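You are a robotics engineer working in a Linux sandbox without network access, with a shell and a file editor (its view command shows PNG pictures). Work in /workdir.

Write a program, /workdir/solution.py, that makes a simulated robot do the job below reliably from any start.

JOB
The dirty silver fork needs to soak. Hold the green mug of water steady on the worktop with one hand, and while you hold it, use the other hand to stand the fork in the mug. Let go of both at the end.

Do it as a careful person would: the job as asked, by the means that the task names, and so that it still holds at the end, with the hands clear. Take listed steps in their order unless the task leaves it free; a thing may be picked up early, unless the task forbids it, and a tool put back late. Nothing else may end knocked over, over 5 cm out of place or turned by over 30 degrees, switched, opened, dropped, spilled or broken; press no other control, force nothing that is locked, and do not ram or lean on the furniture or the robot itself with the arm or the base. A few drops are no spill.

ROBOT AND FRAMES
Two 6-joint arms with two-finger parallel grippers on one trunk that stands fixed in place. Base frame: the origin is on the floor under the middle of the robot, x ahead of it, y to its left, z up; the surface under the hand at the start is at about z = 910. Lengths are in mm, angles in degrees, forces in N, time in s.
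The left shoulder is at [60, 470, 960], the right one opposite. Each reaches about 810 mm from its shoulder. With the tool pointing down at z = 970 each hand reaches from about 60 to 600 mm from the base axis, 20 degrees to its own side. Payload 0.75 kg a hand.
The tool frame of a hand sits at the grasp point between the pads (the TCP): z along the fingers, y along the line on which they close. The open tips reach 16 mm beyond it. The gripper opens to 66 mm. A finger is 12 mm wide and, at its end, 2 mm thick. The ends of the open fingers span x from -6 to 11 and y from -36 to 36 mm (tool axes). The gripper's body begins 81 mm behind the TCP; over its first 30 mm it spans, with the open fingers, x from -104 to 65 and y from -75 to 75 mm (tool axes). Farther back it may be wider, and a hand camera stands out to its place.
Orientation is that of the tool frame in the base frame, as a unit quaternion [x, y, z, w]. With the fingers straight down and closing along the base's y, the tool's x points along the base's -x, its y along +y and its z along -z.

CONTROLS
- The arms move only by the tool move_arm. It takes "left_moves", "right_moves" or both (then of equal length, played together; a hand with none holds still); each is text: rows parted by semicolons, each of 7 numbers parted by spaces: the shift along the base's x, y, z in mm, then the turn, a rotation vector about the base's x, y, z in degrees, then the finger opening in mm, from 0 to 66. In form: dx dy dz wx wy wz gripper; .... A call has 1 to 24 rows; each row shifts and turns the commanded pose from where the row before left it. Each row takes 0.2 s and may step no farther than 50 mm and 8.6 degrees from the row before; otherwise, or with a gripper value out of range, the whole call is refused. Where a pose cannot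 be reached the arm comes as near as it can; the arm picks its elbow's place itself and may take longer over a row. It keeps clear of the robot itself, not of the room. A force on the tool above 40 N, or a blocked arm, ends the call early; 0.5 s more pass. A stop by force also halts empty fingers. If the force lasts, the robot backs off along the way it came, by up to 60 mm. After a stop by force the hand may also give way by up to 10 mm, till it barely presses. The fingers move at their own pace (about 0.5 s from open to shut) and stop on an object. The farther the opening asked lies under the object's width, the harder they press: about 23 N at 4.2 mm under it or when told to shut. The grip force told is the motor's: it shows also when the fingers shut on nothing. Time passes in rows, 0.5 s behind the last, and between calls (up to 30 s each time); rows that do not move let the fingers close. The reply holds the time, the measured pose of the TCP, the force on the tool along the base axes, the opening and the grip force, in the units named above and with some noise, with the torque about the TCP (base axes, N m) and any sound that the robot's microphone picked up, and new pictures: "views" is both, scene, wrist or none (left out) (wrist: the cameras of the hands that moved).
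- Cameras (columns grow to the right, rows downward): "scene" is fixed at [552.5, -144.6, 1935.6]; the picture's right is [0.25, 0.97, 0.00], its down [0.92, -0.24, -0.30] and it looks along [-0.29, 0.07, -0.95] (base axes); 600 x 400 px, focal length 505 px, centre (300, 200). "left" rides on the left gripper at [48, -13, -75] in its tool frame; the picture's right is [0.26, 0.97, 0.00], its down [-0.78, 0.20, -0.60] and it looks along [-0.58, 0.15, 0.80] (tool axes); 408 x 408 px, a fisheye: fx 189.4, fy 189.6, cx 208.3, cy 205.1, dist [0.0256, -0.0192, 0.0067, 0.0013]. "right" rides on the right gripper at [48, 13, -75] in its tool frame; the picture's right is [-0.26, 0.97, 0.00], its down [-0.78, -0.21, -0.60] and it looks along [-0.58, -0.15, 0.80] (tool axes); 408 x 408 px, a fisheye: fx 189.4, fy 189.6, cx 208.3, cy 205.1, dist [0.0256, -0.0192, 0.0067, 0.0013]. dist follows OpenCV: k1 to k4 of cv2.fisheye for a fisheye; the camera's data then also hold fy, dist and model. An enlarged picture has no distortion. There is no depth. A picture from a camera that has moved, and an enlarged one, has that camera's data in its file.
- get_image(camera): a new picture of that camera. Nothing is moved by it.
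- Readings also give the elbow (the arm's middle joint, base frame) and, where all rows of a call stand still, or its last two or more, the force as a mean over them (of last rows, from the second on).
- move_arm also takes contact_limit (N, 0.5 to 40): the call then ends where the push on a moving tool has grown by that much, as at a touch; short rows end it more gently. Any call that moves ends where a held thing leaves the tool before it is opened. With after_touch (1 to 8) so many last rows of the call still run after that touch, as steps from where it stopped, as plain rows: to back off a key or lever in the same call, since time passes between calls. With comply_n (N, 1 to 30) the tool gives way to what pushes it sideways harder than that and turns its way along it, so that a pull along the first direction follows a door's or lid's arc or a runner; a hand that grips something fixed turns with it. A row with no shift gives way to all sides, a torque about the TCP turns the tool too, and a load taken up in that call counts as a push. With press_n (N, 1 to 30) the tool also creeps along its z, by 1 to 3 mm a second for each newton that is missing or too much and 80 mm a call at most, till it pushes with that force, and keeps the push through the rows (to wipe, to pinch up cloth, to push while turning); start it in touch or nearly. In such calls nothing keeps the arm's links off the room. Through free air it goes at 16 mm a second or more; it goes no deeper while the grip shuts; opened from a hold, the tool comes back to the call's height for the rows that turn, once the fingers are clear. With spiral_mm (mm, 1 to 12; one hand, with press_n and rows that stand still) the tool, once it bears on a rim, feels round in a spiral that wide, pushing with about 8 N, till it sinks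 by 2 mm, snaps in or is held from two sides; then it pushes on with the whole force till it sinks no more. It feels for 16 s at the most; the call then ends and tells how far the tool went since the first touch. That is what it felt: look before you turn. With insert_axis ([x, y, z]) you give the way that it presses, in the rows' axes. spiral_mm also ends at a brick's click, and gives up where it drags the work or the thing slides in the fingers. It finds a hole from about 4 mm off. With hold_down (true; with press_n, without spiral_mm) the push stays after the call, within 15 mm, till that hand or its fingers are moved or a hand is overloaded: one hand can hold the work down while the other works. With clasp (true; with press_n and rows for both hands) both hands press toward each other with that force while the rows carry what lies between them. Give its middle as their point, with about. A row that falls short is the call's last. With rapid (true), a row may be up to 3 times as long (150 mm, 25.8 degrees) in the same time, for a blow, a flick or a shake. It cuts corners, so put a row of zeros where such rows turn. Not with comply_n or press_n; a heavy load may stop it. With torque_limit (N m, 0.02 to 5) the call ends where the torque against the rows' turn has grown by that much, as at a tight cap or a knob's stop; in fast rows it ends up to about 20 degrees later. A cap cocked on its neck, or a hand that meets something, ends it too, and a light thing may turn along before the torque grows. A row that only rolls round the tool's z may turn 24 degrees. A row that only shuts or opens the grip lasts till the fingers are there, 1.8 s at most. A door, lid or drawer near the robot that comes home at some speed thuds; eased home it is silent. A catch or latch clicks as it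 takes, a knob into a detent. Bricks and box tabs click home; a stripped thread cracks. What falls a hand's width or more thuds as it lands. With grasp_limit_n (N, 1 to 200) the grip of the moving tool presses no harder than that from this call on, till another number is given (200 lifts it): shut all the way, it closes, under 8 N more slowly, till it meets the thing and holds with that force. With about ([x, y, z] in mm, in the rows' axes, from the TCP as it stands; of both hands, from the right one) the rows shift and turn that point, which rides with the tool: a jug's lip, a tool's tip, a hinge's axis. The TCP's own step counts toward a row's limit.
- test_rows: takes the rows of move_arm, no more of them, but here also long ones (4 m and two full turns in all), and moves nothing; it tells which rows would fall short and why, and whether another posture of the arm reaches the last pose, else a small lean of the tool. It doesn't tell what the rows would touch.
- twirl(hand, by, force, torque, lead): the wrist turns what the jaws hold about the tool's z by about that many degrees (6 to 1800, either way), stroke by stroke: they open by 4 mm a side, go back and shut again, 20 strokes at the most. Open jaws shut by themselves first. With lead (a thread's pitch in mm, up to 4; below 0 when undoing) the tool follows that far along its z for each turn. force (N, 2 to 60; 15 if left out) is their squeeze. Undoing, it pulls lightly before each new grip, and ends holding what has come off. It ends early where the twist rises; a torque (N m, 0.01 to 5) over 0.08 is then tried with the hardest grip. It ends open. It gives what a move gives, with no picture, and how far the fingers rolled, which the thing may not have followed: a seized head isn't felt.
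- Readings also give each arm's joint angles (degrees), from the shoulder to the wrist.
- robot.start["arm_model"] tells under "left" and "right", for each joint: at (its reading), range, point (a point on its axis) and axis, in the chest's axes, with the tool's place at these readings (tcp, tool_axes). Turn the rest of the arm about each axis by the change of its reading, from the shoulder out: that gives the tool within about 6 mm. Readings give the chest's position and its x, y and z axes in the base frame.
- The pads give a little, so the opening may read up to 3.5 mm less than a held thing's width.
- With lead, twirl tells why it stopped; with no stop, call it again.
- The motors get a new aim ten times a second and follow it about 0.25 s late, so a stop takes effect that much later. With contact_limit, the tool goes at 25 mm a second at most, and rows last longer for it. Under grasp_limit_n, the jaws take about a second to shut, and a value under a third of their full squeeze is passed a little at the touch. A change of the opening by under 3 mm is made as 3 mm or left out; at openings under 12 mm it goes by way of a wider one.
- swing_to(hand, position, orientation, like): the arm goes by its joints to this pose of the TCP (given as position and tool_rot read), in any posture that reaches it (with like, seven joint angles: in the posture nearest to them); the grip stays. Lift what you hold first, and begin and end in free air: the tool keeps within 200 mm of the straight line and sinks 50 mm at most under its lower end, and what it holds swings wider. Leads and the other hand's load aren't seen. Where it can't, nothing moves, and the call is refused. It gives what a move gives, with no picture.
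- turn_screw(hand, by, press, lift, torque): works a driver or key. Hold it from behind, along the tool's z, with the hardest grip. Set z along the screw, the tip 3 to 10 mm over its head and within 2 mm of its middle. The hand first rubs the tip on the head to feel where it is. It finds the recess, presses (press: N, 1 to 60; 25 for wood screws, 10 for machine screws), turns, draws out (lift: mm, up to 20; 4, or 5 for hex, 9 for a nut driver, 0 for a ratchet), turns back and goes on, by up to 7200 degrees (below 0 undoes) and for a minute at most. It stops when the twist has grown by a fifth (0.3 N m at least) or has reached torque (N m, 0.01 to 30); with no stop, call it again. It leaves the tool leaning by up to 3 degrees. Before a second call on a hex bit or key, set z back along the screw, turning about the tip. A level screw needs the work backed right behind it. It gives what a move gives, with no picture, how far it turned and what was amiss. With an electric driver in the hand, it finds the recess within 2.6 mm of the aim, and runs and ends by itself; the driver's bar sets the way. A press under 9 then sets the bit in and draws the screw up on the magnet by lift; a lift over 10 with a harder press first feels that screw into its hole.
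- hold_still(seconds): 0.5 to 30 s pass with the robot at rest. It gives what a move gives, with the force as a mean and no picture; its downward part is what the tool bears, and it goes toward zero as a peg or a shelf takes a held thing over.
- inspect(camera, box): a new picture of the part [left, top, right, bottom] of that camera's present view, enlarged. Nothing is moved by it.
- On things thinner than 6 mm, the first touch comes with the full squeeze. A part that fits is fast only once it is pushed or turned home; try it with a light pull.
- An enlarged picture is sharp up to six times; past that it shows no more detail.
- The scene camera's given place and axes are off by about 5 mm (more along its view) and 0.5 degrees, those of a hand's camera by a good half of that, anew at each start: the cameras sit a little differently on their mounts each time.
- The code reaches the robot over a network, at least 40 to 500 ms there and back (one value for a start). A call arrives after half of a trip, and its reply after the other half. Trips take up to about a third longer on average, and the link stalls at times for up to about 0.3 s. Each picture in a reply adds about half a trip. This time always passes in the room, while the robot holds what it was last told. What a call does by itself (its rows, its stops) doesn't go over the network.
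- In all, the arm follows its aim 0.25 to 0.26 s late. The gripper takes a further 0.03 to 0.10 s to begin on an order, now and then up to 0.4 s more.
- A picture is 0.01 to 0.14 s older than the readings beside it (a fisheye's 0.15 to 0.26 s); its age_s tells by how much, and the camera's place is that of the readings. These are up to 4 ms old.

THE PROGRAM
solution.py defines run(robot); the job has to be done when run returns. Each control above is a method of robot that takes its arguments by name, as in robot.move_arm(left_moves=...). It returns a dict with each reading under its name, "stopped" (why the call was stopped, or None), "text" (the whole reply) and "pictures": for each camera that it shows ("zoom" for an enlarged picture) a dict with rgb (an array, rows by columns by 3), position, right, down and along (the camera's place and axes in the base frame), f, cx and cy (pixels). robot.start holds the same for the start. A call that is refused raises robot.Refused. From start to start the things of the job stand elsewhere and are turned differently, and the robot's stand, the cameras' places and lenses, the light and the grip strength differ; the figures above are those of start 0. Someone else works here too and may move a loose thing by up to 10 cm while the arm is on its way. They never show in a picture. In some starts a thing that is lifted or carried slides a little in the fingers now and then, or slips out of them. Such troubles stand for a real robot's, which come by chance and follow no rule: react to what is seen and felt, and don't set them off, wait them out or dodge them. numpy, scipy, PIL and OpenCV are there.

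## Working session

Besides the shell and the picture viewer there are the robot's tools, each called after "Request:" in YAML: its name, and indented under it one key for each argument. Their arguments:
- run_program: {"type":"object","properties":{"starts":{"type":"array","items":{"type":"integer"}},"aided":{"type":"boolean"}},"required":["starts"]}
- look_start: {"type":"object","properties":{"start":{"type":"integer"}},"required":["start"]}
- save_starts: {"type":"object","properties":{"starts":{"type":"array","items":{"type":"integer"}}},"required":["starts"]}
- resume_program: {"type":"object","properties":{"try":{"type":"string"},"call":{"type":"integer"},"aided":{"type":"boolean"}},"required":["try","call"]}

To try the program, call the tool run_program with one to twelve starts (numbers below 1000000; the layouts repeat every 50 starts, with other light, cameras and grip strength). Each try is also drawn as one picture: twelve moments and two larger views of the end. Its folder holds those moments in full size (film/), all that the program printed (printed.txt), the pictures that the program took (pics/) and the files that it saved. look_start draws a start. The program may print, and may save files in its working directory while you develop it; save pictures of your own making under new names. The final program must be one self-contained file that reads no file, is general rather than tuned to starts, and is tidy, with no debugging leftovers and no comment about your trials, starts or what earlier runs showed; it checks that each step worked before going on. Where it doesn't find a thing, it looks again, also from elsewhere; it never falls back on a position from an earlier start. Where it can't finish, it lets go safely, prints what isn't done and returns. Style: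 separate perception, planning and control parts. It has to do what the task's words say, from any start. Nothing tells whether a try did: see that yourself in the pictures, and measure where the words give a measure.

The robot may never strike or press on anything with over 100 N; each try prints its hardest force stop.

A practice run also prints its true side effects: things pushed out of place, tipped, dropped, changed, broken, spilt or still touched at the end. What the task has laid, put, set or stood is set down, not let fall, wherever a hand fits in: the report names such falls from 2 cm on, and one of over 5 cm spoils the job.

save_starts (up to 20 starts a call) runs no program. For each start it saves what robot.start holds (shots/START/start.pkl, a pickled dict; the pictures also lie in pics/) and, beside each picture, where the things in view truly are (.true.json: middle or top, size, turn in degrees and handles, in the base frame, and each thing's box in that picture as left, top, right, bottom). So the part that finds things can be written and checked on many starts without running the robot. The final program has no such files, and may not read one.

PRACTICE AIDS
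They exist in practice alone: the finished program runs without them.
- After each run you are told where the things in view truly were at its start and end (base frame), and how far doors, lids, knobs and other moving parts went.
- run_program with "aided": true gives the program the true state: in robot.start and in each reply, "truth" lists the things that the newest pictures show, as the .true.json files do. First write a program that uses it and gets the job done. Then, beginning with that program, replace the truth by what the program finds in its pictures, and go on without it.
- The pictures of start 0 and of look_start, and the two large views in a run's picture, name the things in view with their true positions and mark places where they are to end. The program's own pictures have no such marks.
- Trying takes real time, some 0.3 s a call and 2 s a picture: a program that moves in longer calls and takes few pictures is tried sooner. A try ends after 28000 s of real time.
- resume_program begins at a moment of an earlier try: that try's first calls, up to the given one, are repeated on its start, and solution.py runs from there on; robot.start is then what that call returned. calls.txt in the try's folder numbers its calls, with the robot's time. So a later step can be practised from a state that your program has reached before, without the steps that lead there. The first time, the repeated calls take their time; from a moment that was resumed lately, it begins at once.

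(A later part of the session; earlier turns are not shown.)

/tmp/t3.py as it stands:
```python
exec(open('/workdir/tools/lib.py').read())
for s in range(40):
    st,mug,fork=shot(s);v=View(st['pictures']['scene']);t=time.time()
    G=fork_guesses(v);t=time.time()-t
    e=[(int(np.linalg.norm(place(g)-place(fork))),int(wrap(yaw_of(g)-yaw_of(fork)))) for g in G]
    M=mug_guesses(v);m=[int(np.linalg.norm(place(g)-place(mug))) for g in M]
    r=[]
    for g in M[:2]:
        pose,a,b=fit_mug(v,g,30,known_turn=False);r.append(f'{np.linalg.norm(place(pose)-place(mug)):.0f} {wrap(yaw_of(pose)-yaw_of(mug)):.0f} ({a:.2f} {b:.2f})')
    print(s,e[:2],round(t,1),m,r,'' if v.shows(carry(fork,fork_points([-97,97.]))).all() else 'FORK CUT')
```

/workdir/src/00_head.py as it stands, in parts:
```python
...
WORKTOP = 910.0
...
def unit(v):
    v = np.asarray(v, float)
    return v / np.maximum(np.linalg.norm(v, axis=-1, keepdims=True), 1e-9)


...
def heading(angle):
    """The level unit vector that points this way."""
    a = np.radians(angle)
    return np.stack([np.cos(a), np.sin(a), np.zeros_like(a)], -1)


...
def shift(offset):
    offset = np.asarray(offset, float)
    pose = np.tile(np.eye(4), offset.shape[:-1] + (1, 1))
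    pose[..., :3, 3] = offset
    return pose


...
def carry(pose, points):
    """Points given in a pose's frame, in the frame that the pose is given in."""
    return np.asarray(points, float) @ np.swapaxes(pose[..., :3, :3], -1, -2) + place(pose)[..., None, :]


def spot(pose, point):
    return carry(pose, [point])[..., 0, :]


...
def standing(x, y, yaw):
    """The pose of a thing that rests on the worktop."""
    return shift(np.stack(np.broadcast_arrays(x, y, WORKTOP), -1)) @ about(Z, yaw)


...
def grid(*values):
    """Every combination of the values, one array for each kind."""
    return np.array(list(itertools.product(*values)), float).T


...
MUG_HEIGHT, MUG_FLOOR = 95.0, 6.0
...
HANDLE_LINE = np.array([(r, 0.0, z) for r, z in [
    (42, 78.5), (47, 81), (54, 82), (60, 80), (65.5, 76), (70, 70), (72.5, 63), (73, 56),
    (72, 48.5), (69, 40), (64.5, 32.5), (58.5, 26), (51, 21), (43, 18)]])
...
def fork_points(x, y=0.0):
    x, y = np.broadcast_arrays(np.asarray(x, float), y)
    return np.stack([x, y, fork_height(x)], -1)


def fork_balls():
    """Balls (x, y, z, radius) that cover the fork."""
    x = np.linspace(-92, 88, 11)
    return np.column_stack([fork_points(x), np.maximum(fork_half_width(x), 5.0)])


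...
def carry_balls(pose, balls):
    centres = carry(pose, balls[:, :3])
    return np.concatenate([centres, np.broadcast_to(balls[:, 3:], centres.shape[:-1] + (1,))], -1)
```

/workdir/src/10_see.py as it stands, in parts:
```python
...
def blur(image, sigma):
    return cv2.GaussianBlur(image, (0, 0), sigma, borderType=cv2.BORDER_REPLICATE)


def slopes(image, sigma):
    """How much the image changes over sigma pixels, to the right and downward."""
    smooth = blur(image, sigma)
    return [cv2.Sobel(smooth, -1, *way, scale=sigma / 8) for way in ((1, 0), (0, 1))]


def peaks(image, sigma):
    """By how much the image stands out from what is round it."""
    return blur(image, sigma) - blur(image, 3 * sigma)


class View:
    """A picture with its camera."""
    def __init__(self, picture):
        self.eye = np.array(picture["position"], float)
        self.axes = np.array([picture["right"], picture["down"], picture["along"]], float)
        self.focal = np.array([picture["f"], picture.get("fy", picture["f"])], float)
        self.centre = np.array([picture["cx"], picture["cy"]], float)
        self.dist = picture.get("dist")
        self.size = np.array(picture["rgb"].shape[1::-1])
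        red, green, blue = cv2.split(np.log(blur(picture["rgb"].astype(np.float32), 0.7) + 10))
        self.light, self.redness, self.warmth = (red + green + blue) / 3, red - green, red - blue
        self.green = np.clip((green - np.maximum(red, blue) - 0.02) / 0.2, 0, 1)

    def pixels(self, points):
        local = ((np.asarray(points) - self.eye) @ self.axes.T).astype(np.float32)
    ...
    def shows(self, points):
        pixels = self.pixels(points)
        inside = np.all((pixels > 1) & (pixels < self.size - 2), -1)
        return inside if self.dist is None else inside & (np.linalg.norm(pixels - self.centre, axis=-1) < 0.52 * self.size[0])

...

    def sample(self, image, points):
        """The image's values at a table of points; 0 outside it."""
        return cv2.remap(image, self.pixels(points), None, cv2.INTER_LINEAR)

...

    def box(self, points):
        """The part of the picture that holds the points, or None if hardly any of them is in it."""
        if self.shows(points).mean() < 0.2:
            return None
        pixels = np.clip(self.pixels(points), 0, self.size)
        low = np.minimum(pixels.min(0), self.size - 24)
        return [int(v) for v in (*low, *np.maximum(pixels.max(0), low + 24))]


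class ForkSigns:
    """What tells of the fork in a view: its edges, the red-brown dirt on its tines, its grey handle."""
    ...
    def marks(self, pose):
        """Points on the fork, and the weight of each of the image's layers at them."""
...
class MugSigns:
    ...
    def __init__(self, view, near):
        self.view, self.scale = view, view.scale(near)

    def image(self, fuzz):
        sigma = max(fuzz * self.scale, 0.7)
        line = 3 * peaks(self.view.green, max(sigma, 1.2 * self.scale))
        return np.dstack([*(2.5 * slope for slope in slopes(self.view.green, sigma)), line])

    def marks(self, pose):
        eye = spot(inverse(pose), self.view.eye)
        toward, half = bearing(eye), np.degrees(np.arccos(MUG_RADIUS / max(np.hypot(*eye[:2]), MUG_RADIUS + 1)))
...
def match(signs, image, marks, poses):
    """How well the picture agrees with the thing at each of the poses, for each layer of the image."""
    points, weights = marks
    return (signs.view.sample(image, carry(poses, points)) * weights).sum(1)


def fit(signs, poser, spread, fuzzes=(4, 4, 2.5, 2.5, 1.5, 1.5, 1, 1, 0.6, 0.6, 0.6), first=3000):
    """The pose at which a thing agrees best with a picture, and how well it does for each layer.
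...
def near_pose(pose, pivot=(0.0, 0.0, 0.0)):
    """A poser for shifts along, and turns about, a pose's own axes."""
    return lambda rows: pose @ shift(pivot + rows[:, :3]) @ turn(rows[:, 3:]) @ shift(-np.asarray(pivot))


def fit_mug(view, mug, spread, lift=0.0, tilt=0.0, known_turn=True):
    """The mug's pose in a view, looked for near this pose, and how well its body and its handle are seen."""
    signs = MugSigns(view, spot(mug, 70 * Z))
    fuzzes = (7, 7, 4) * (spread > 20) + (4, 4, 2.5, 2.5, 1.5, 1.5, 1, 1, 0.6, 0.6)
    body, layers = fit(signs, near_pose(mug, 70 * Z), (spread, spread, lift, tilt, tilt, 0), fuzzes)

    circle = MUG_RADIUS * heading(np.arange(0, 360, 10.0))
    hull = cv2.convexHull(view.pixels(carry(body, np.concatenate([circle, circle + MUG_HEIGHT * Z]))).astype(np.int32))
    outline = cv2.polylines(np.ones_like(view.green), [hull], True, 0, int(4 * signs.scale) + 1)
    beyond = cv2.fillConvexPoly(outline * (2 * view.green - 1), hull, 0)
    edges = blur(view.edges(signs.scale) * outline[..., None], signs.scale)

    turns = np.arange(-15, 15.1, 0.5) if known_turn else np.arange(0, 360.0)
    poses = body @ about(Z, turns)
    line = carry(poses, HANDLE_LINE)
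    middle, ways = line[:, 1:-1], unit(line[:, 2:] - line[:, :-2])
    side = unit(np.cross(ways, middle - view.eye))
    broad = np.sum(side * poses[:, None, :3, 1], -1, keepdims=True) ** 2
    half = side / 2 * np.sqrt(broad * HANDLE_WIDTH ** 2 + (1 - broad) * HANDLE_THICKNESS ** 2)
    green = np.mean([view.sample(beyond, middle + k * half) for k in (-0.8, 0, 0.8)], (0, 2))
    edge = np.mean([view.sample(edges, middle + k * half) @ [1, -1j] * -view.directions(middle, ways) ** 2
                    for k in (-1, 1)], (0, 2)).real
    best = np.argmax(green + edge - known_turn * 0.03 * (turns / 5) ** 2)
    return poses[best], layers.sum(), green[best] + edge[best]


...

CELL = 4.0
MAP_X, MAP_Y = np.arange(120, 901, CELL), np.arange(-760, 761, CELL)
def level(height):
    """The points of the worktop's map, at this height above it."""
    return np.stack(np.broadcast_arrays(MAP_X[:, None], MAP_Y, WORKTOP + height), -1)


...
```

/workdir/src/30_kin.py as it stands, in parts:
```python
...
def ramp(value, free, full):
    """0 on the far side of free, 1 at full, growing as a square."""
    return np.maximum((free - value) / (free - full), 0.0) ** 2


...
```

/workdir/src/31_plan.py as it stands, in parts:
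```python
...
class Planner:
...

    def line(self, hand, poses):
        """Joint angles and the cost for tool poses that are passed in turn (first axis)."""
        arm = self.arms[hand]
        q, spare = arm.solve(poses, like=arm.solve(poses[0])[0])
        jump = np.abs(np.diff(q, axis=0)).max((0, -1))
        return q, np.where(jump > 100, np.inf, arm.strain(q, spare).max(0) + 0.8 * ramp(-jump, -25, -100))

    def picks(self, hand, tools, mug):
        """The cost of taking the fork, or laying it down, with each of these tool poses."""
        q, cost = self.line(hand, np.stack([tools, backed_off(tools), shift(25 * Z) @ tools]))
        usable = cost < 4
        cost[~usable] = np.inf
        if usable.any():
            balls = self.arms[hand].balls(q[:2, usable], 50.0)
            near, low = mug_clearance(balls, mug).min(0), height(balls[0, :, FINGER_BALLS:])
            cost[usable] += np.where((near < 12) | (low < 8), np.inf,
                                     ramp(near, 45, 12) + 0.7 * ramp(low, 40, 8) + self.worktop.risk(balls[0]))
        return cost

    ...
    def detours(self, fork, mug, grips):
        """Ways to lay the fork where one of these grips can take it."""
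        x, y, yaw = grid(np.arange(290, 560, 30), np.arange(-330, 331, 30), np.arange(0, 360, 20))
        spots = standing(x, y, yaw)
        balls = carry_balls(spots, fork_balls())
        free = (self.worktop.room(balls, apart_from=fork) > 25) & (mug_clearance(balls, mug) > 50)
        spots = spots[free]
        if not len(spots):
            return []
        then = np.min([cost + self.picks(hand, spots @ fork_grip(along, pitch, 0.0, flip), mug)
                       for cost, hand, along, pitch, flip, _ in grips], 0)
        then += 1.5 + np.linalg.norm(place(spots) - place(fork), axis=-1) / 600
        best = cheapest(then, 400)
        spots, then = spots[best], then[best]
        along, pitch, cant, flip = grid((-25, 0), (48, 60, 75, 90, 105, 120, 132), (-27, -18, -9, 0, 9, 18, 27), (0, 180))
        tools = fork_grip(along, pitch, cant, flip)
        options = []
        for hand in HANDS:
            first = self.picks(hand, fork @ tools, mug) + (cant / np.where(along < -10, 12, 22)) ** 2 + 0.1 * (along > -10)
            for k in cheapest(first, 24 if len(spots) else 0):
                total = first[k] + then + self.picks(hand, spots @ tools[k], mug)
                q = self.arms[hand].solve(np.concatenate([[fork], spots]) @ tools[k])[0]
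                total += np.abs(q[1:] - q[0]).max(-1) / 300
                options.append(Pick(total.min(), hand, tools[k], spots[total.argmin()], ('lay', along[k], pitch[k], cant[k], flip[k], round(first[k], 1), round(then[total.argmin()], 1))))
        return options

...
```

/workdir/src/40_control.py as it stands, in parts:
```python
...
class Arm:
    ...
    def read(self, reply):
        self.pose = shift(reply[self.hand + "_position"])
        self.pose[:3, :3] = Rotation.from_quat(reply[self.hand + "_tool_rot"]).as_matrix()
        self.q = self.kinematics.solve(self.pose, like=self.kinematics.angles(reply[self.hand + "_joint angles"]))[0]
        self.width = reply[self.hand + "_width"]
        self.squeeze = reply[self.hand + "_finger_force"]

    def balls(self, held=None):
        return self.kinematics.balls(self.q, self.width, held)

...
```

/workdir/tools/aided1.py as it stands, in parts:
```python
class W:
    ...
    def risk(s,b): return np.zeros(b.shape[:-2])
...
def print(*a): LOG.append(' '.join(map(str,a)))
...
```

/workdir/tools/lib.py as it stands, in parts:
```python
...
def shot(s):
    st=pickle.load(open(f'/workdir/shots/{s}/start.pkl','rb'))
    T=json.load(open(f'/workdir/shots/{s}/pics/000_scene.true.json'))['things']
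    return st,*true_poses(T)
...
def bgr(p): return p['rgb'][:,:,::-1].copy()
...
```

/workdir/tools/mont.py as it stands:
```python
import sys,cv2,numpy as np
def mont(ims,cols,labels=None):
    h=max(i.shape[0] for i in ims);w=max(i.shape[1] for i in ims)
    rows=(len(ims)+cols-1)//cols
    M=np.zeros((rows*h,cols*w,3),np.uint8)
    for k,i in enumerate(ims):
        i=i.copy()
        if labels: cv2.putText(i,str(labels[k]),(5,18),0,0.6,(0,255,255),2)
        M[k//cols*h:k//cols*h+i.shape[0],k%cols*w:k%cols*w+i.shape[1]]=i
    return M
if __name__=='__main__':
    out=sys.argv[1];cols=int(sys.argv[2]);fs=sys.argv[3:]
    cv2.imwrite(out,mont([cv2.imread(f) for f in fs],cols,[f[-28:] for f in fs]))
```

View /workdir/view/v.png

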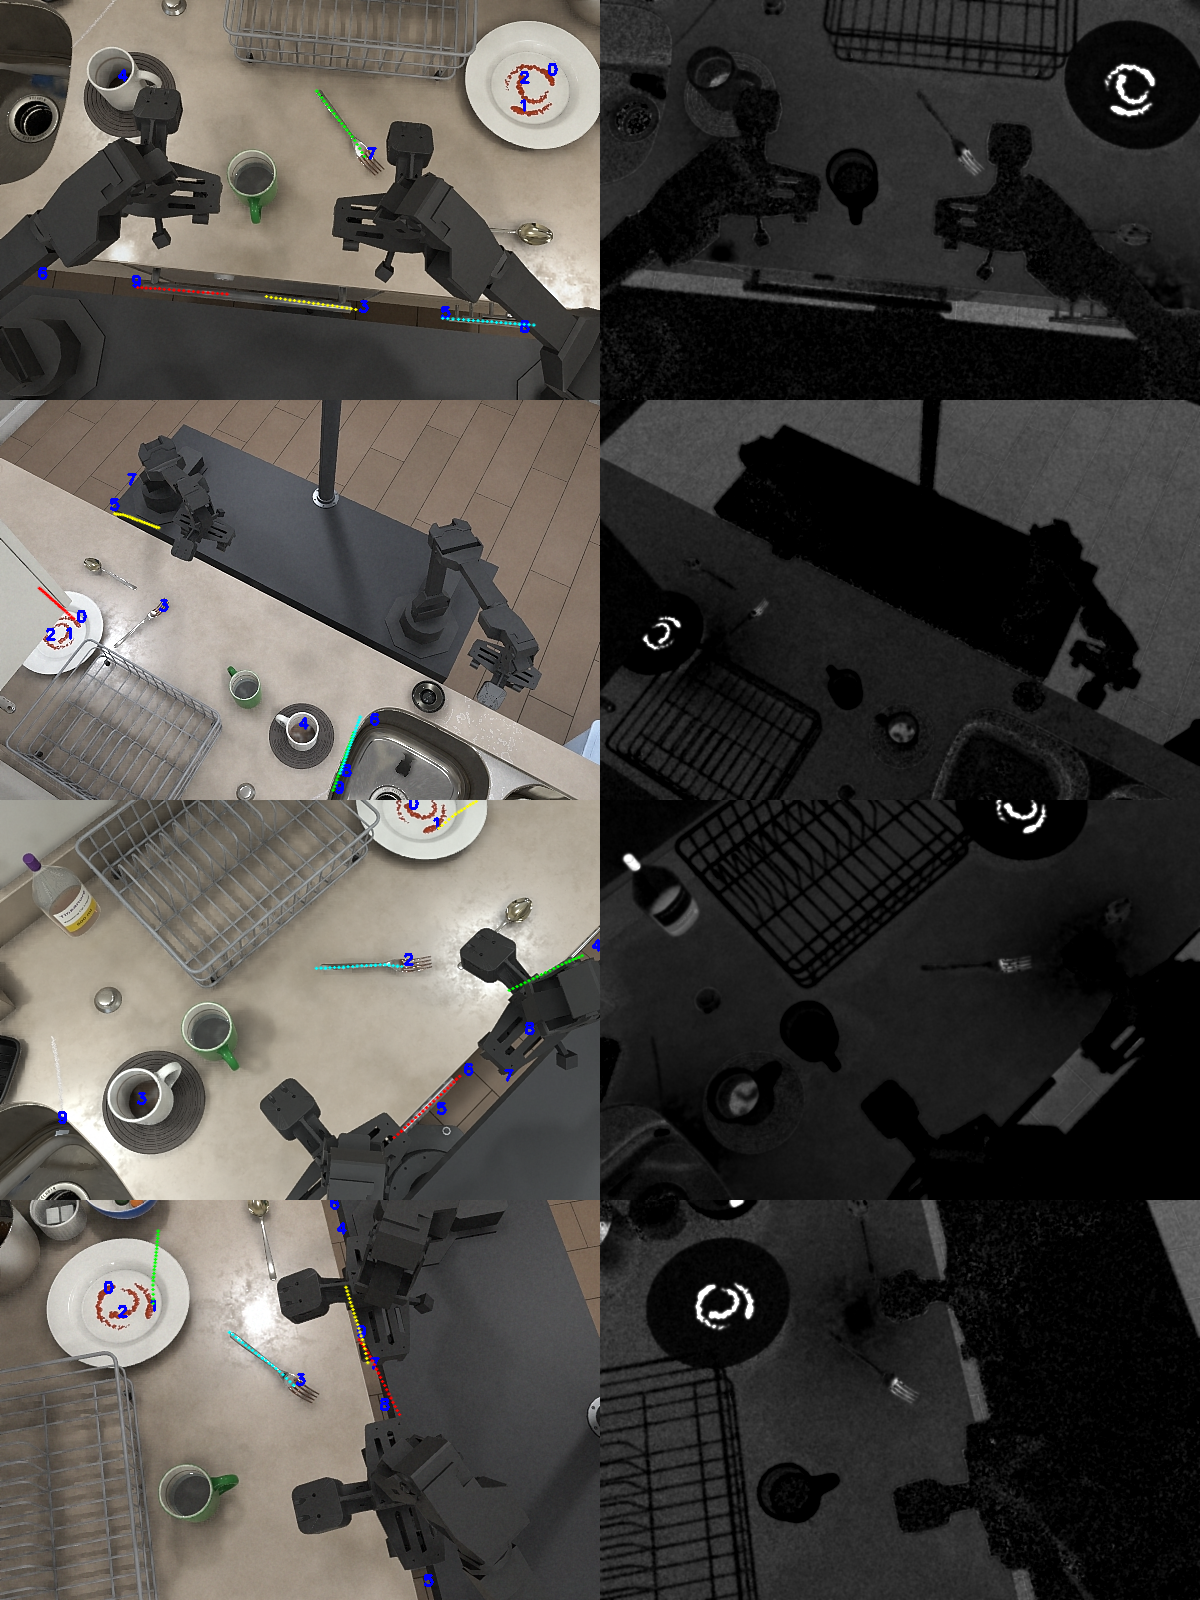

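```bash
cd /workdir && cat > /tmp/b.py <<'E'
exec(open('/workdir/tools/lib.py').read())
def disc(r): 
    r=max(int(round(r)),1);return cv2.getStructuringElement(cv2.MORPH_ELLIPSE,(2*r+1,2*r+1))
def bare(view):
    pts=level(0)[(MAP_X>320)&(MAP_X<580)][:,np.abs(MAP_Y)<420]
    sh=view.shows(pts)
    L=view.sample(view.light,pts)[sh];keep=L>np.percentile(L,80)-0.5
    light,red,warm=[np.median(view.sample(im,pts)[sh][keep]) for im in (view.light,view.redness,view.warmth)]
    sharp=np.hypot(*slopes(view.light,1.0))/0.045
    tint=np.hypot(*slopes(view.warmth,1.2))/0.028
    dark=view.light<light-0.7
    r=blur(view.redness,1.2)
    off=(np.abs(r-red)>0.06)&(view.light<light+0.15)
    return sharp>1,tint>1,dark,off,(light,red,warm)
cam=sys.argv[1];S=list(map(int,sys.argv[2:]));ims=[]
for s in S:
    st,mug,fork=shot(s);p=st['pictures'][cam];view=View(p);im=bgr(p)
    a,t,b,c,ref=bare(view);print(s,np.array(ref)*100)
    o=im.copy();o[b]=(255,0,0);o[c]=(0,255,0);o[t]=(0,255,255);o[a]=(0,0,255)
    ims+=[im,o] if cam!='scene' else [o]
cv2.imwrite('/workdir/view/v.png',mont(ims,3 if cam=='scene' else 4))
E
python3 /tmp/b.py scene 1 10 15 20 27 35 38 7 2
```

```text
1 [503.5   7.8  19.9]
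10 [524.9   4.4   9. ]
15 [520.7   4.2  12.6]
20 [507.1   6.5  12.3]
27 [508.5   6.6  14.9]
35 [511.7  11.3  24.6]
38 [506.7  11.   23.5]
7 [496.    5.3  14.9]
2 [514.9   6.9  18.6]
```

View /workdir/view/v.png

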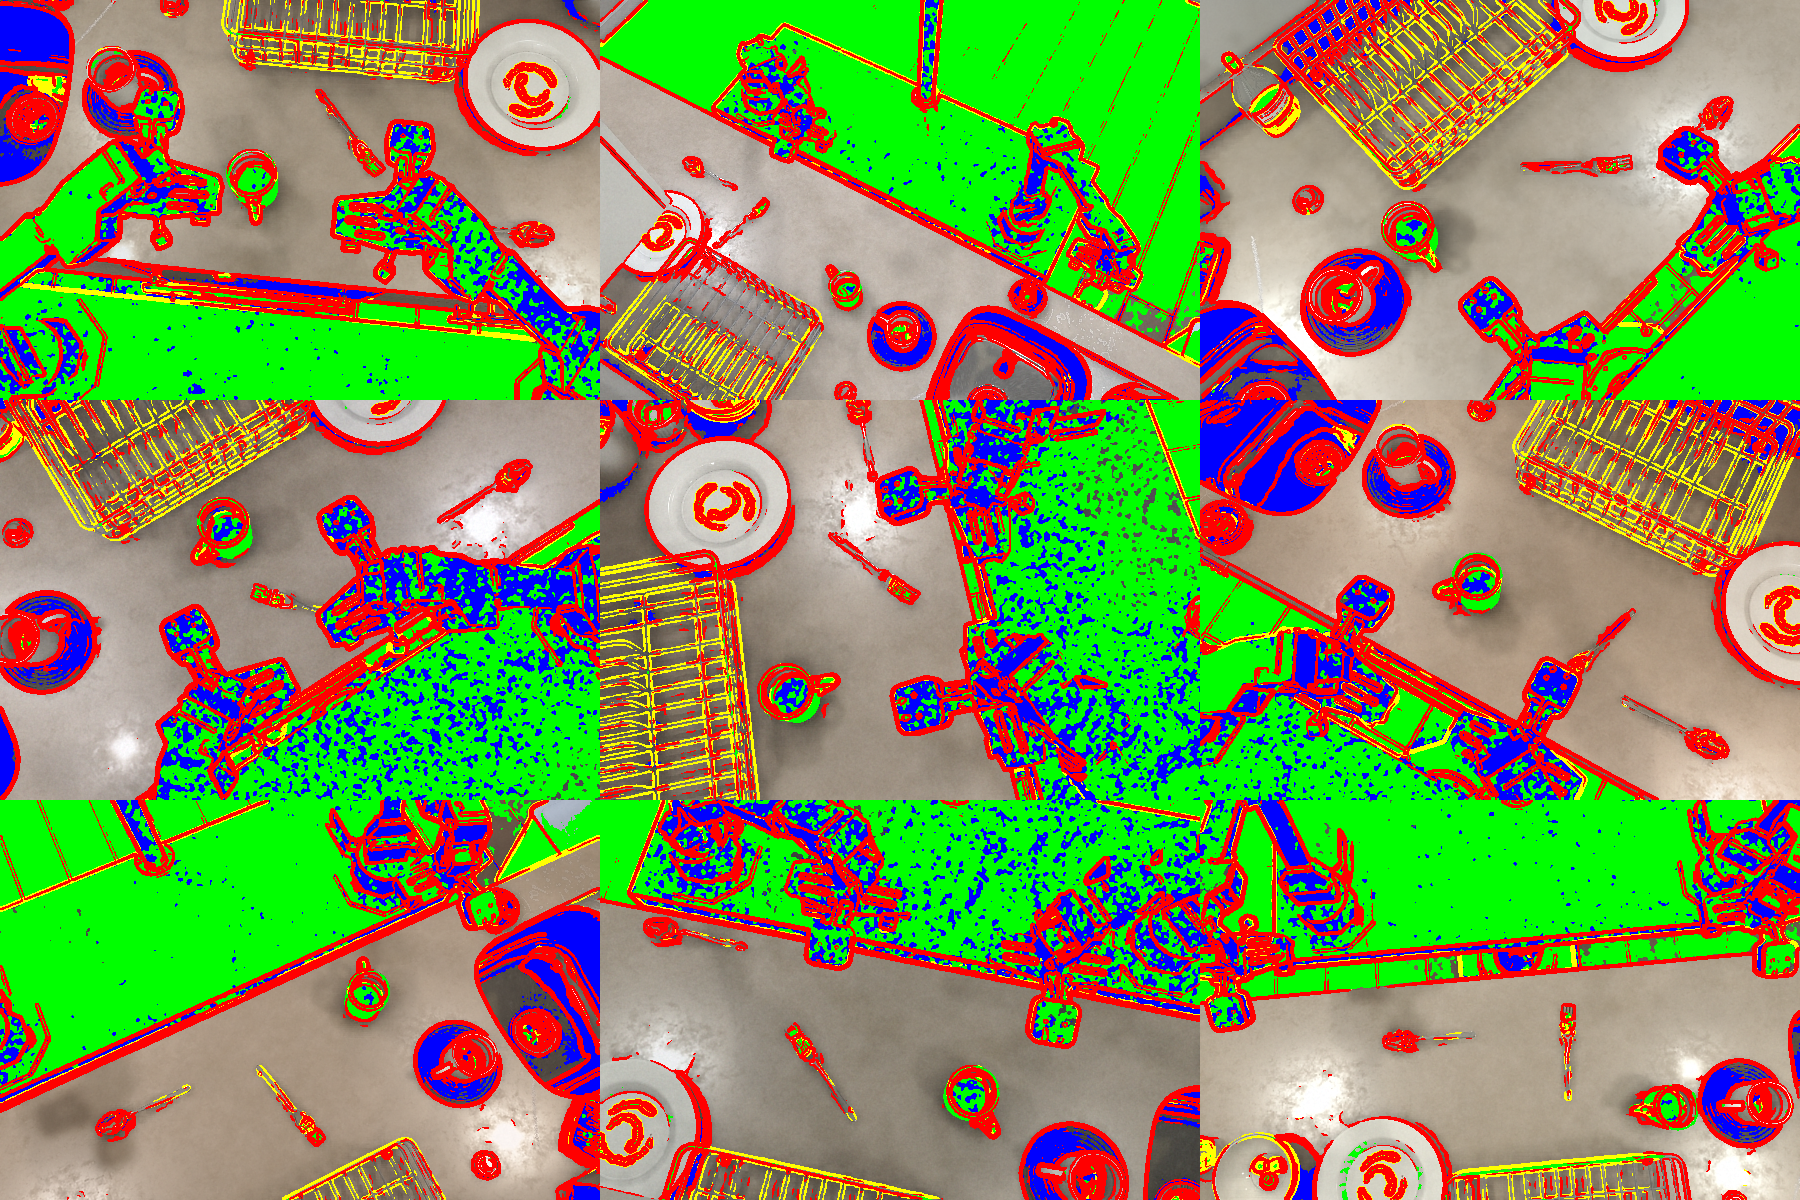

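```bash
cd /workdir && python3 - <<'E'
s=open('src/10_see.py').read()
i=s.index('CELL = 4.0')
s=s[:i]
s=s.replace("""    fuzzes = (7, 7, 4) * (spread > 20) + (4, 4, 2.5, 2.5, 1.5, 1.5, 1, 1, 0.6, 0.6)
    body, layers = fit(signs, near_pose(mug, 70 * Z), (spread, spread, lift, tilt, tilt, 0), fuzzes)
""","""    fuzzes = ((4, 4, 2.5, 2.5) if tilt else (1.5,)) + (1.5, 1.5, 1, 1, 0.6, 0.6)
    body, layers = fit(signs, near_pose(mug, 70 * Z), (spread, spread, lift, tilt, tilt, 0), fuzzes, 12000)
""")
s=s.replace("""    hull = cv2.convexHull(view.pixels(carry(body, np.concatenate([circle, circle + MUG_HEIGHT * Z]))).astype(np.int32))
""","""    hull = view.hull(carry(body, np.concatenate([circle, circle + MUG_HEIGHT * Z])))
""")
s=s.replace("""    def box(self, points):""","""    def hull(self, points):
        return cv2.convexHull(self.pixels(points).astype(np.int32))

    def cover(self, balls):
        \"\"\"A mask of the pixels that these balls hide.\"\"\"
        mask = np.zeros(self.light.shape, np.uint8)
        around = unit(grid(*3 * [(-1, -0.4, 0.4, 1)]).T)
        for ball in balls:
            if (ball[:3] - self.eye) @ self.axes[2] > ball[3]:
                cv2.fillConvexPoly(mask, self.hull(ball[:3] + ball[3] * around), 1)
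        return mask

    def box(self, points):""")
open('src/10_see.py','w').write(s.rstrip()+'\n\n\n')
open('src/12_map.py','w').write('''# ---- Looking over the whole worktop ---------------------------------------------------

CELL = 4.0
MAP_X, MAP_Y = np.arange(120, 901, CELL), np.arange(-760, 761, CELL)


def level(height):
    """The points of the worktop's map, at this height above it."""
    return np.stack(np.broadcast_arrays(MAP_X[:, None], MAP_Y, WORKTOP + height), -1)


def disc(radius):
    return cv2.getStructuringElement(cv2.MORPH_ELLIPSE, (2 * int(radius + 0.5) + 1,) * 2)


def open_worktop(view, known=0):
    """A mask of the smooth, evenly coloured stretch of worktop; what is known already counts as part of it."""
    points = level(0)[(MAP_X > 320) & (MAP_X < 580)][:, np.abs(MAP_Y) < 420]
    light, redness = (view.sample(image, points)[view.shows(points)] for image in (view.light, view.redness))
    lit = light > np.percentile(light, 80) - 0.5
    light, redness = np.median(light[lit]), np.median(redness[lit])
    marked = ((np.hypot(*slopes(view.light, 1.0)) > 0.045) | (np.hypot(*slopes(view.warmth, 1.2)) > 0.028)
              | (view.light < light - 0.7)
              | (np.abs(blur(view.redness, 1.2) - redness) > 0.06) & (view.light < light + 0.15))
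    scale = view.scale(points[view.shows(points)].mean(0))
    patches = ndimage.label(marked & (known == 0))[0]
    plain = (patches == 0) | (np.bincount(patches.ravel())[patches] < 60 * scale ** 2)
    stretches = ndimage.label(cv2.morphologyEx(plain.astype(np.uint8), cv2.MORPH_OPEN, disc(14 * scale)))[0]
    sizes = np.bincount(view.sample(stretches.astype(np.float32), points, cv2.INTER_NEAREST).astype(int).ravel(), minlength=2)
    return (stretches == 1 + sizes[1:].argmax()).astype(np.uint8), scale


def summits(points, values, least, count):
    """The points at the highest summits of a map, within the robot's reach."""
    values = np.where((points[..., 0] < 760) & (np.abs(points[..., 1]) < 600), values, 0)
    found = (values == ndimage.maximum_filter(values, 17)) & (values > least)
    return points[found][np.argsort(-values[found])[:count]]


def mug_guesses(view):
    """Poses near which the mug may stand: where the view is green, the nearest to the robot's middle first."""
    points = level(65)
    found = summits(points, blur(view.sample(view.green, points) * view.shows(points), 6), 0.03, 6)
    return [standing(x, y, 0.0) for x, y, _ in sorted(found, key=lambda p: np.hypot(p[0] - 400, p[1]))[:3]]


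def fork_guesses(view):
    """Poses near which the fork may lie: a red-brown patch on the worktop with a handle to it, the likeliest first."""
    points = level(7)
    shown = view.shows(points)
    redness = view.sample(blur(np.clip(view.redness, 0.02, 0.35), 1.0), points)
    redness = peaks(np.where(shown, redness, np.median(redness[shown])), 2)
    bare = cv2.filter2D(view.sample(open_worktop(view)[0], points), cv2.CV_32F, disc(12) / disc(12).sum())
    x, y = grid((-6, -3, 0, 3, 6), (-6, -3, 0, 3, 6))
    guesses = []
    for patch in summits(points, redness * (bare > 0.2), 0.005, 6):
        signs = ForkSigns(view, patch)
        image, scan = signs.image(2.5), []
        for yaw in np.arange(0, 360, 4.0):
            poses = standing(patch[0] + x, patch[1] + y, yaw) @ shift(-66 * X)
            scores = np.minimum(match(signs, image, signs.marks(poses[12]), poses), 0.25).sum(1)
            scan.append((scores.max(), poses[scores.argmax()]))
        score, pose = max(scan, key=lambda item: item[0])
        beside = carry(pose, fork_points(*grid(np.arange(-95, 96, 10), (-26, 26))))
        guesses.append((score + 0.5 * bare[map_index(beside)].mean(), pose))
    return [pose for score, pose in sorted(guesses, key=lambda item: -item[0])[:3]]


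def map_index(points):
    return tuple(np.clip(np.rint((points[..., k] - axis[0]) / CELL), 0, len(axis) - 1).astype(int)
                 for k, axis in enumerate((MAP_X, MAP_Y)))


class Worktop:
    """What else stands on the worktop. Whatever is narrow is taken to be low, the rest to be
    as tall as the pictures allow. Later views fill in what the earlier ones don't show."""

    HEIGHTS = np.array([20.0, 50.0, 80.0, 105.0, 130.0])

    def __init__(self, views, robot, mug, fork):
        circle = np.column_stack([26 * heading(np.arange(0, 360, 30.0)), np.full(12, 22.0)])
        body = np.concatenate([circle + [0, 0, z, 0] for z in (5, 30, 55, 82)])
        handle = np.column_stack([HANDLE_LINE, np.full(len(HANDLE_LINE), 15.0)])
        known = np.concatenate([carry_balls(mug, np.concatenate([body, handle])),
                                carry_balls(fork, fork_balls() + [0, 0, 0, 9])])
        heights, seen = np.zeros(level(0).shape[:2]), np.zeros(level(0).shape[:2], bool)
        for view in views:
            bare, scale = open_worktop(view, view.cover(known))
            hidden = view.cover(robot + [0, 0, 0, 12])
            broad = cv2.morphologyEx(1 - bare, cv2.MORPH_OPEN, disc(26 * scale))
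            column = np.cumprod([1 - view.sample(1 - broad, level(h)) for h in (0, *self.HEIGHTS[:-1])], 0)
            found = np.maximum((column * self.HEIGHTS[:, None, None]).max(0), self.HEIGHTS[0] * view.sample(1 - bare, level(0)))
            new = ~seen & view.shows(level(0)) & (view.sample(hidden, level(0)) == 0)
            heights[new], seen = found[new], seen | new
        free = seen & (heights == 0)
        self.front = np.median(MAP_X[free[:, np.abs(MAP_Y) < 250].argmax(0)])
        heights[MAP_X < self.front + 15] = 0
        self.free, self.heights = ndimage.distance_transform_edt(free, CELL), heights
        self.distances = np.dstack([ndimage.distance_transform_edt(heights < h, CELL) for h in self.HEIGHTS])

    def room(self, balls):
        """How much bare worktop there is round these balls."""
        return (self.free[map_index(balls)] - balls[..., 3]).min(-1)

    def headroom(self, balls):
        """How far these balls are from the nearest thing."""
        above = np.maximum(balls[..., 2:3] - WORKTOP - self.HEIGHTS, 0)
        return (np.hypot(self.distances[map_index(balls)], above).min(-1) - balls[..., 3]).min(-1)


''')
s=open('src/10_see.py').read()
s=s.replace("""    def sample(self, image, points):
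        \"\"\"The image's values at a table of points; 0 outside it.\"\"\"
        return cv2.remap(image, self.pixels(points), None, cv2.INTER_LINEAR)""","""    def sample(self, image, points, blend=cv2.INTER_LINEAR):
        \"\"\"The image's values at a table of points; 0 outside it.\"\"\"
        return cv2.remap(image, self.pixels(points), None, blend)""")
open('src/10_see.py','w').write(s)
s=open('src/31_plan.py').read()
s=s.replace("self.worktop.risk(","self.risk(").replace("self.worktop.room(balls, apart_from=fork)","self.worktop.room(balls)")
s=s.replace("""    def line(self, hand, poses):""","""    def risk(self, balls):
        return 2.5 * ramp(self.worktop.headroom(balls), 30, 0)

    def line(self, hand, poses):""")
open('src/31_plan.py','w').write(s)
E
python3 /tmp/t3.py
```

```text
0 [(5, 0), (418, 140)] 0.4 [50] ['7 0 (0.21 0.64)'] 
1 [(5, 1), (230, 161)] 0.5 [43] ['6 0 (0.20 1.07)'] 
2 [(20, -1), (465, -65)] 0.4 [34, 756] ['19 -0 (0.16 1.03)', '785 60 (0.04 -0.10)'] 
3 [(3, 0), (272, -12)] 0.4 [51] ['1 -2 (0.08 1.05)'] 
4 [(3, 3), (415, -92)] 0.5 [23, 66] ['10 0 (0.21 0.97)', '10 -1 (0.21 0.97)'] 
5 [(15, 0), (178, -71)] 0.4 [42] ['8 0 (0.17 0.81)'] 
6 [(8, -1), (338, 83)] 0.4 [28, 53] ['8 0 (0.24 1.08)', '8 0 (0.24 1.07)'] 
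7 [(6, 0), (357, -148)] 0.4 [54] ['4 1 (0.17 1.13)'] 
8 [(6, 1), (328, -119)] 0.4 [43] ['5 1 (0.23 0.69)'] 
9 [(3, -2), (192, -82)] 0.5 [45] ['2 1 (0.18 1.16)'] 
10 [(4, -1), (366, 115)] 0.4 [62, 31] ['9 -0 (0.24 0.38)', '9 -0 (0.24 0.39)'] 
11 [(6, 2), (352, 70)] 0.4 [55] ['58 -122 (0.06 -0.54)'] 
12 [(3, 1), (302, -74)] 0.4 [43] ['4 0 (0.16 0.99)'] 
13 [(14, 2), (184, 30)] 0.4 [35, 64] ['11 -1 (0.13 0.93)', '11 -1 (0.13 0.90)'] 
14 [(9, 2), (329, -30)] 0.4 [51] ['10 -0 (0.19 1.39)'] 
15 [(15, 0), (210, 148)] 0.4 [31] ['9 0 (0.27 1.21)'] 
16 [(20, 0), (205, -91)] 0.4 [20, 75] ['21 3 (0.22 0.44)', '21 3 (0.22 0.43)'] 
17 [(8, 0), (213, -148)] 0.4 [37, 687] ['11 -2 (0.17 1.03)', '725 114 (0.04 0.00)'] 
18 [(10, 1), (332, 29)] 0.4 [49] ['8 -1 (0.22 1.22)'] 
19 [(8, 2), (356, -118)] 0.4 [47, 580] ['4 1 (0.27 1.10)', '580 -144 (0.03 0.03)'] 
20 [(429, -134), (6, 6)] 0.4 [48] ['8 1 (0.18 1.14)'] 
21 [(2, 1), (327, -6)] 0.4 [32, 62] ['8 0 (0.14 0.85)', '8 0 (0.14 0.84)'] 
22 [(12, 1), (277, -115)] 0.4 [66] ['64 172 (0.07 -0.43)'] 
23 [(5, 0)] 0.1 [31, 231, 302] ['6 1 (0.33 1.08)', '237 31 (0.00 -0.16)'] 
24 [(8, 1), (339, -163)] 0.4 [61] ['8 -0 (0.16 1.23)'] 
25 [(1, -1), (388, -129)] 0.4 [50] ['62 178 (0.07 -0.46)'] 
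26 [(18, -1), (378, 91)] 0.4 [41] ['42 169 (0.06 -0.46)'] 
27 [(8, -1), (176, 155)] 0.4 [45] ['2 -0 (0.21 1.25)'] 
28 [(0, 2), (234, -158)] 0.4 [49] ['69 -119 (0.08 -0.44)'] 
29 [(3, -1), (303, -169)] 0.4 [43] ['2 0 (0.29 1.27)'] 
30 [(6, 1), (174, 117)] 0.4 [34, 59] ['2 0 (0.25 0.94)', '2 0 (0.25 0.94)'] 
31 [(9, 0), (290, 32)] 0.5 [38, 53] ['5 0 (0.20 0.74)', '5 0 (0.20 0.74)'] 
32 [(5, 0), (155, -69)] 0.5 [35, 63] ['6 2 (0.21 0.49)', '6 2 (0.21 0.49)'] 
33 [(1, -1), (555, -65)] 0.5 [56] ['76 127 (0.08 -0.40)'] 
34 [(12, 0), (437, 116)] 0.4 [46] ['6 -1 (0.13 0.96)'] 
35 [(9, -2), (284, 114)] 0.4 [49] ['1 2 (0.13 1.02)'] 
36 [(6, 0), (376, 24)] 0.4 [51] ['1 -1 (0.19 1.31)'] 
37 [(10, 0), (255, 32)] 0.4 [32] ['12 1 (0.22 1.08)'] 
38 [(7, 1), (408, -106)] 0.5 [31, 65] ['7 -1 (0.14 0.34)', '7 -1 (0.14 0.32)'] 
39 [(8, -1), (464, -81)] 0.5 [55] ['63 -174 (0.06 -0.59)'] 
```

```bash
cd /workdir && cat > /tmp/m.py <<'E'
exec(open('/workdir/tools/lib.py').read())
S=list(map(int,sys.argv[1:]));ims=[]
for s in S:
    st,mug,fork=shot(s);p=st['pictures']['scene'];view=View(p);im=bgr(p)
    u=view.pixels(spot(mug,60*Z)).astype(int)
    sl=(slice(max(u[1]-55,0),u[1]+55),slice(max(u[0]-55,0),u[0]+55))
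    ims.append(cv2.resize(im[sl],(330,330)))
    r,g,b=cv2.split(np.log(blur(p['rgb'].astype(np.float32),0.5)+10))
    ims.append(cv2.resize(cv2.cvtColor(np.clip(view.green*255,0,255).astype(np.uint8),cv2.COLOR_GRAY2BGR)[sl],(330,330)))
    ims.append(cv2.resize(cv2.cvtColor(np.clip((g-(r*0.6+b*0.4)+0.02)*1500,0,255).astype(np.uint8),cv2.COLOR_GRAY2BGR)[sl],(330,330)))
cv2.imwrite('/workdir/view/v.png',mont(ims,6))
E
python3 /tmp/m.py 11 22 25 26 28 33 39 3
```

```text
(no output)
```

View /workdir/view/v.png

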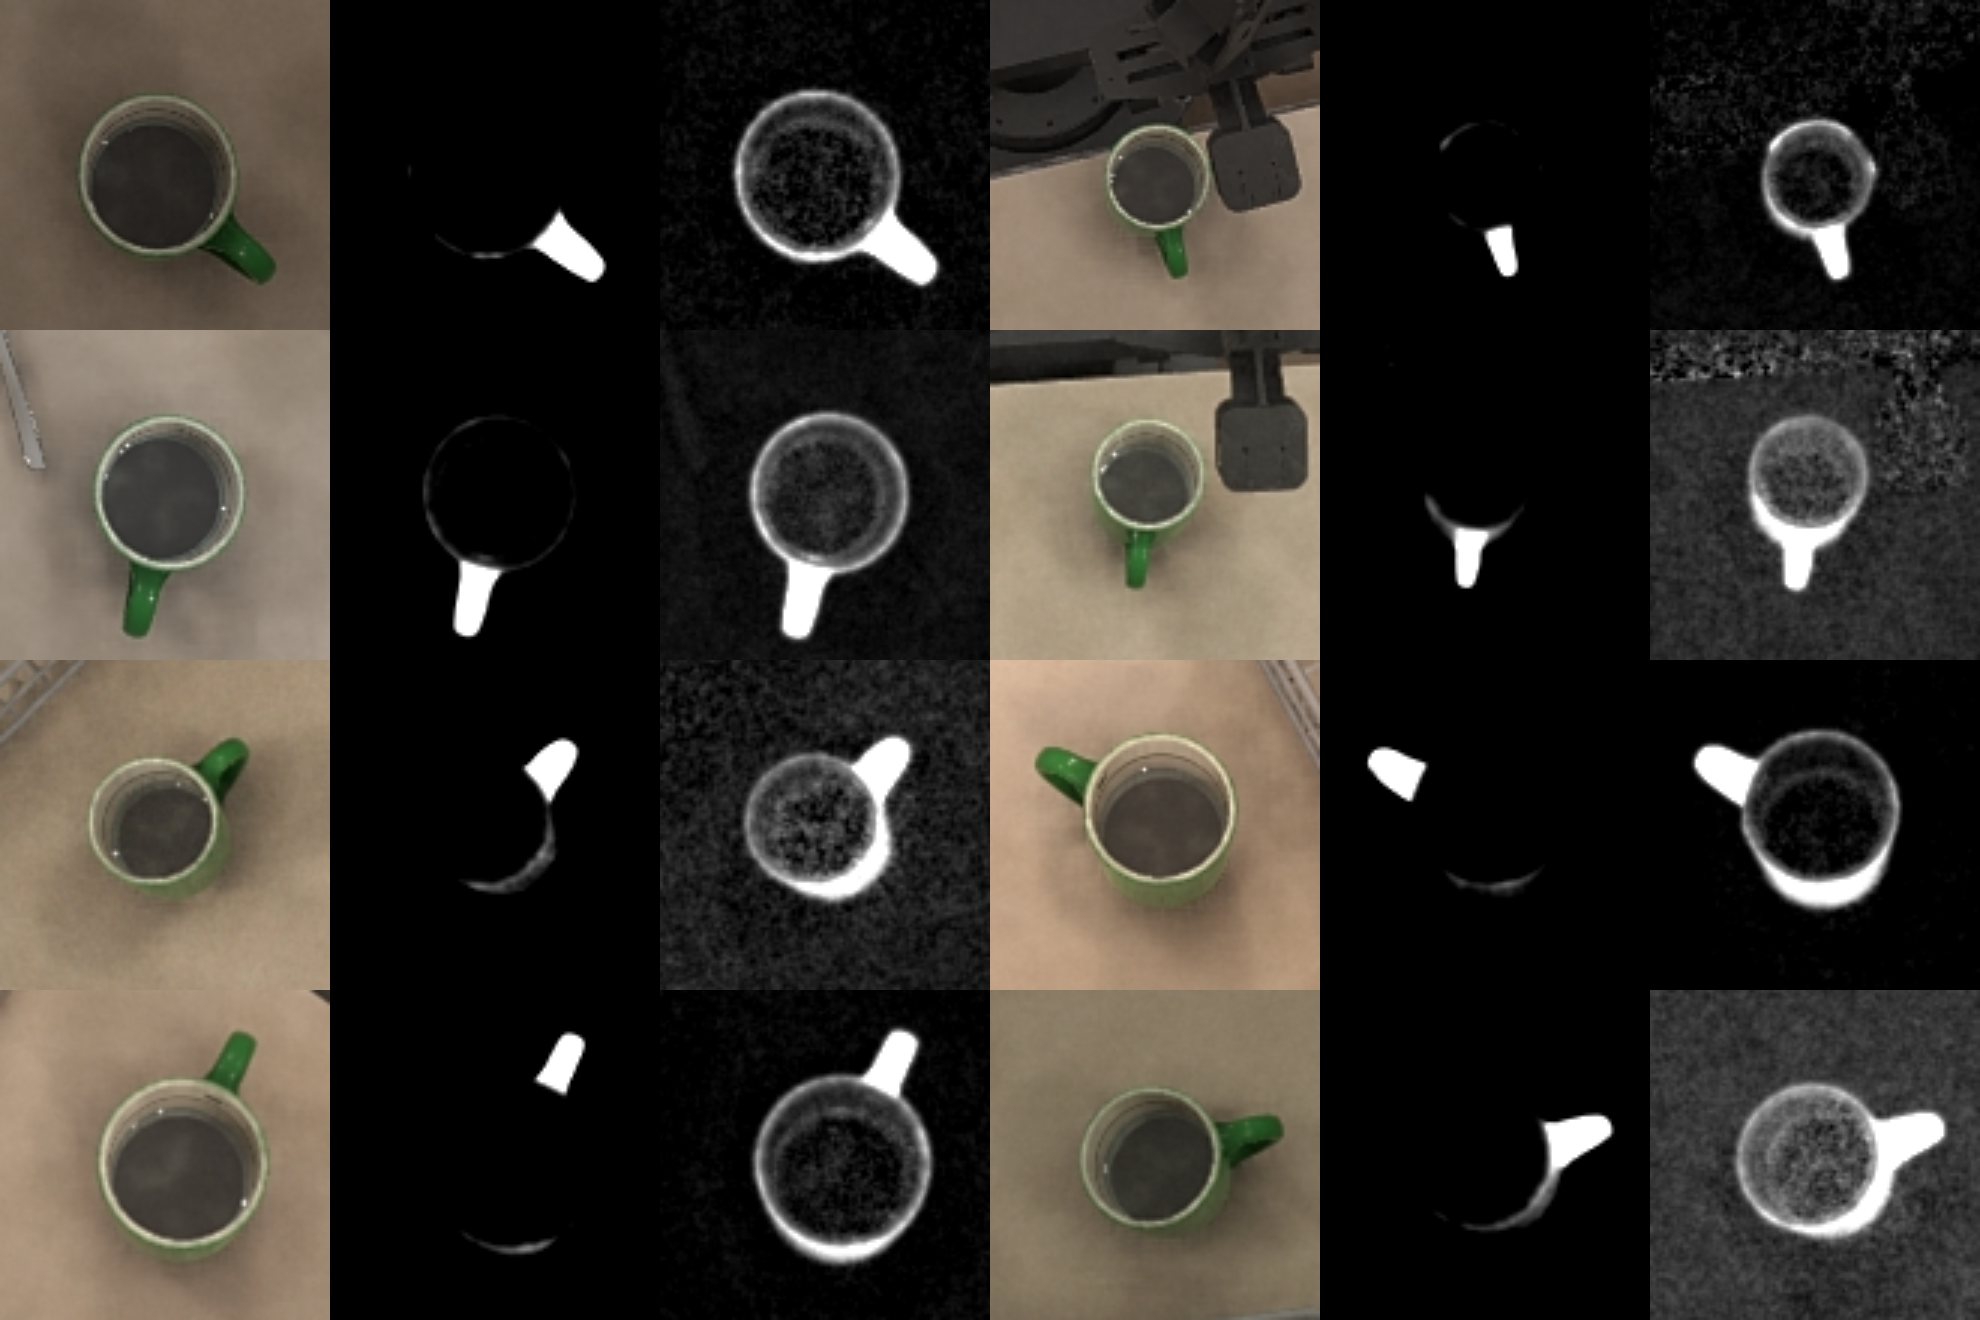

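```bash
cd /workdir && python3 - <<'E'
s=open('src/10_see.py').read()
s=s.replace("""        self.green = np.clip((green - np.maximum(red, blue) - 0.02) / 0.2, 0, 1)
""","""        self.green = np.clip((green - np.maximum(red, blue) - 0.02) / 0.2, 0, 1)
        self.tinge = green - 0.6 * red - 0.4 * blue
""")
s=s.replace("""        self.view, self.scale = view, view.scale(near)

    def image(self, fuzz):
        sigma = max(fuzz * self.scale, 0.7)
        line = 3 * peaks(self.view.green, max(sigma, 1.2 * self.scale))
        return np.dstack([*(2.5 * slope for slope in slopes(self.view.green, sigma)), line])
""","""        self.view, self.scale = view, view.scale(near)
        cast = min(np.percentile(view.tinge[view.light >= np.median(view.light)], 35), 0.05)
        self.green = np.clip((view.tinge - cast - 0.02) / 0.17, 0, 1).astype(np.float32)

    def image(self, fuzz):
        sigma = max(fuzz * self.scale, 0.7)
        line = 3 * peaks(self.green, max(sigma, 1.2 * self.scale))
        return np.dstack([*(2.5 * slope for slope in slopes(self.green, sigma)), line])
""")
open('src/10_see.py','w').write(s)
E
python3 /tmp/t3.py | cut -d']' -f2- | cut -c5-; cat /tmp/t2.py
```

```text
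 [50] ['8 1 (0.32 0.61)'] 
 [43] ['6 0 (0.36 1.07)'] 
 [34, 756] ['18 -0 (0.30 1.05)', '787 61 (0.04 -0.07)'] 
 [51] ['3 -1 (0.29 1.19)'] 
 [23, 66] ['10 -1 (0.36 1.22)', '10 -1 (0.36 1.22)'] 
 [42] ['8 1 (0.29 0.79)'] 
 [28, 53] ['8 0 (0.37 1.10)', '7 -1 (0.37 1.10)'] 
 [54] ['3 1 (0.32 1.18)'] 
 [43] ['6 -0 (0.33 0.67)'] 
 [45] ['2 0 (0.32 1.08)'] 
 [62, 31] ['8 -0 (0.33 0.50)', '8 -0 (0.33 0.48)'] 
 [55] ['9 1 (0.32 1.28)'] 
 [43] ['5 1 (0.35 1.07)'] 
 [35, 64] ['10 0 (0.38 1.04)', '10 0 (0.38 1.13)'] 
 [51] ['9 -0 (0.34 1.49)'] 
 [31] ['10 0 (0.37 1.23)'] 
 [20, 75] ['21 2 (0.32 0.66)', '21 2 (0.32 0.66)'] 
 [37, 687] ['10 -1 (0.29 1.02)', '722 114 (0.05 0.00)'] 
 [49] ['8 -1 (0.29 1.22)'] 
 [47, 580] ['4 1 (0.29 1.11)', '580 -143 (0.03 0.03)'] 
 [48] ['7 0 (0.33 1.14)'] 
 [32, 62] ['7 0 (0.40 1.03)', '7 0 (0.40 1.02)'] 
 [66] ['11 0 (0.26 1.41)'] 
 [31, 231, 302] ['6 1 (0.34 1.09)', '231 27 (0.00 -0.15)'] 
 [61] ['8 1 (0.29 1.26)'] 
 [50] ['2 0 (0.30 1.29)'] 
 [41] ['14 1 (0.27 1.00)'] 
 [45] ['2 -0 (0.37 1.32)'] 
 [49] ['4 -2 (0.30 0.93)'] 
 [43] ['2 1 (0.37 1.27)'] 
 [34, 59] ['2 0 (0.34 0.97)', '2 0 (0.34 0.97)'] 
 [38, 53] ['6 0 (0.35 0.80)', '6 0 (0.35 0.80)'] 
 [35, 63] ['5 2 (0.28 0.68)', '5 2 (0.28 0.69)'] 
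 [56] ['4 -1 (0.35 0.89)'] 
 [46] ['8 0 (0.27 1.13)'] 
 [49] ['2 1 (0.35 1.20)'] 
 [51] ['1 -1 (0.35 1.40)'] 
 [32] ['10 0 (0.32 1.23)'] 
 [31, 65] ['5 -2 (0.37 0.57)', '5 -2 (0.37 0.57)'] 
 [55] ['9 0 (0.35 1.28)'] 
exec(open('/workdir/tools/lib.py').read())
np.set_printoptions(precision=2)
ims=[];lab=[]
for run in sorted(glob.glob('/workdir/runs/011_*'))+['/workdir/runs/008_start1']:
    L=load(run)
    for tag in ('scene_mug','pre_mug','near_mug','hover_scene'):
        if not pics(L,tag) or run.endswith('t5'): continue
        d,p=pics(L,tag)[-1];mug,fork=true_poses(d['truth']);v=View(p)
        if mug is None: print('no truth');continue
        t=time.time();S=MugSigns(v,spot(mug,70*Z));m0=shift(place(mug))
        pose,sc=fit(S,near_pose(m0,(0,0,70)),(12,12,0.01,0.01,0.01,.01) if 'scene' in tag else (14,14,9,2.5,2.5,.01))
        print(run[-10:],tag,gap(m0@shift(70*Z),pose@shift(70*Z)),sc[:2].sum().round(2),sc[2:],round(S.scale,1),round(time.time()-t,2))
        ims.append(sq(draw(p,carry(pose,S.marks(pose)[0]),(255,0,255))));lab.append(run[-6:]+tag)
cv2.imwrite('/workdir/view/v.png',mont(ims[:20],4,lab))
```

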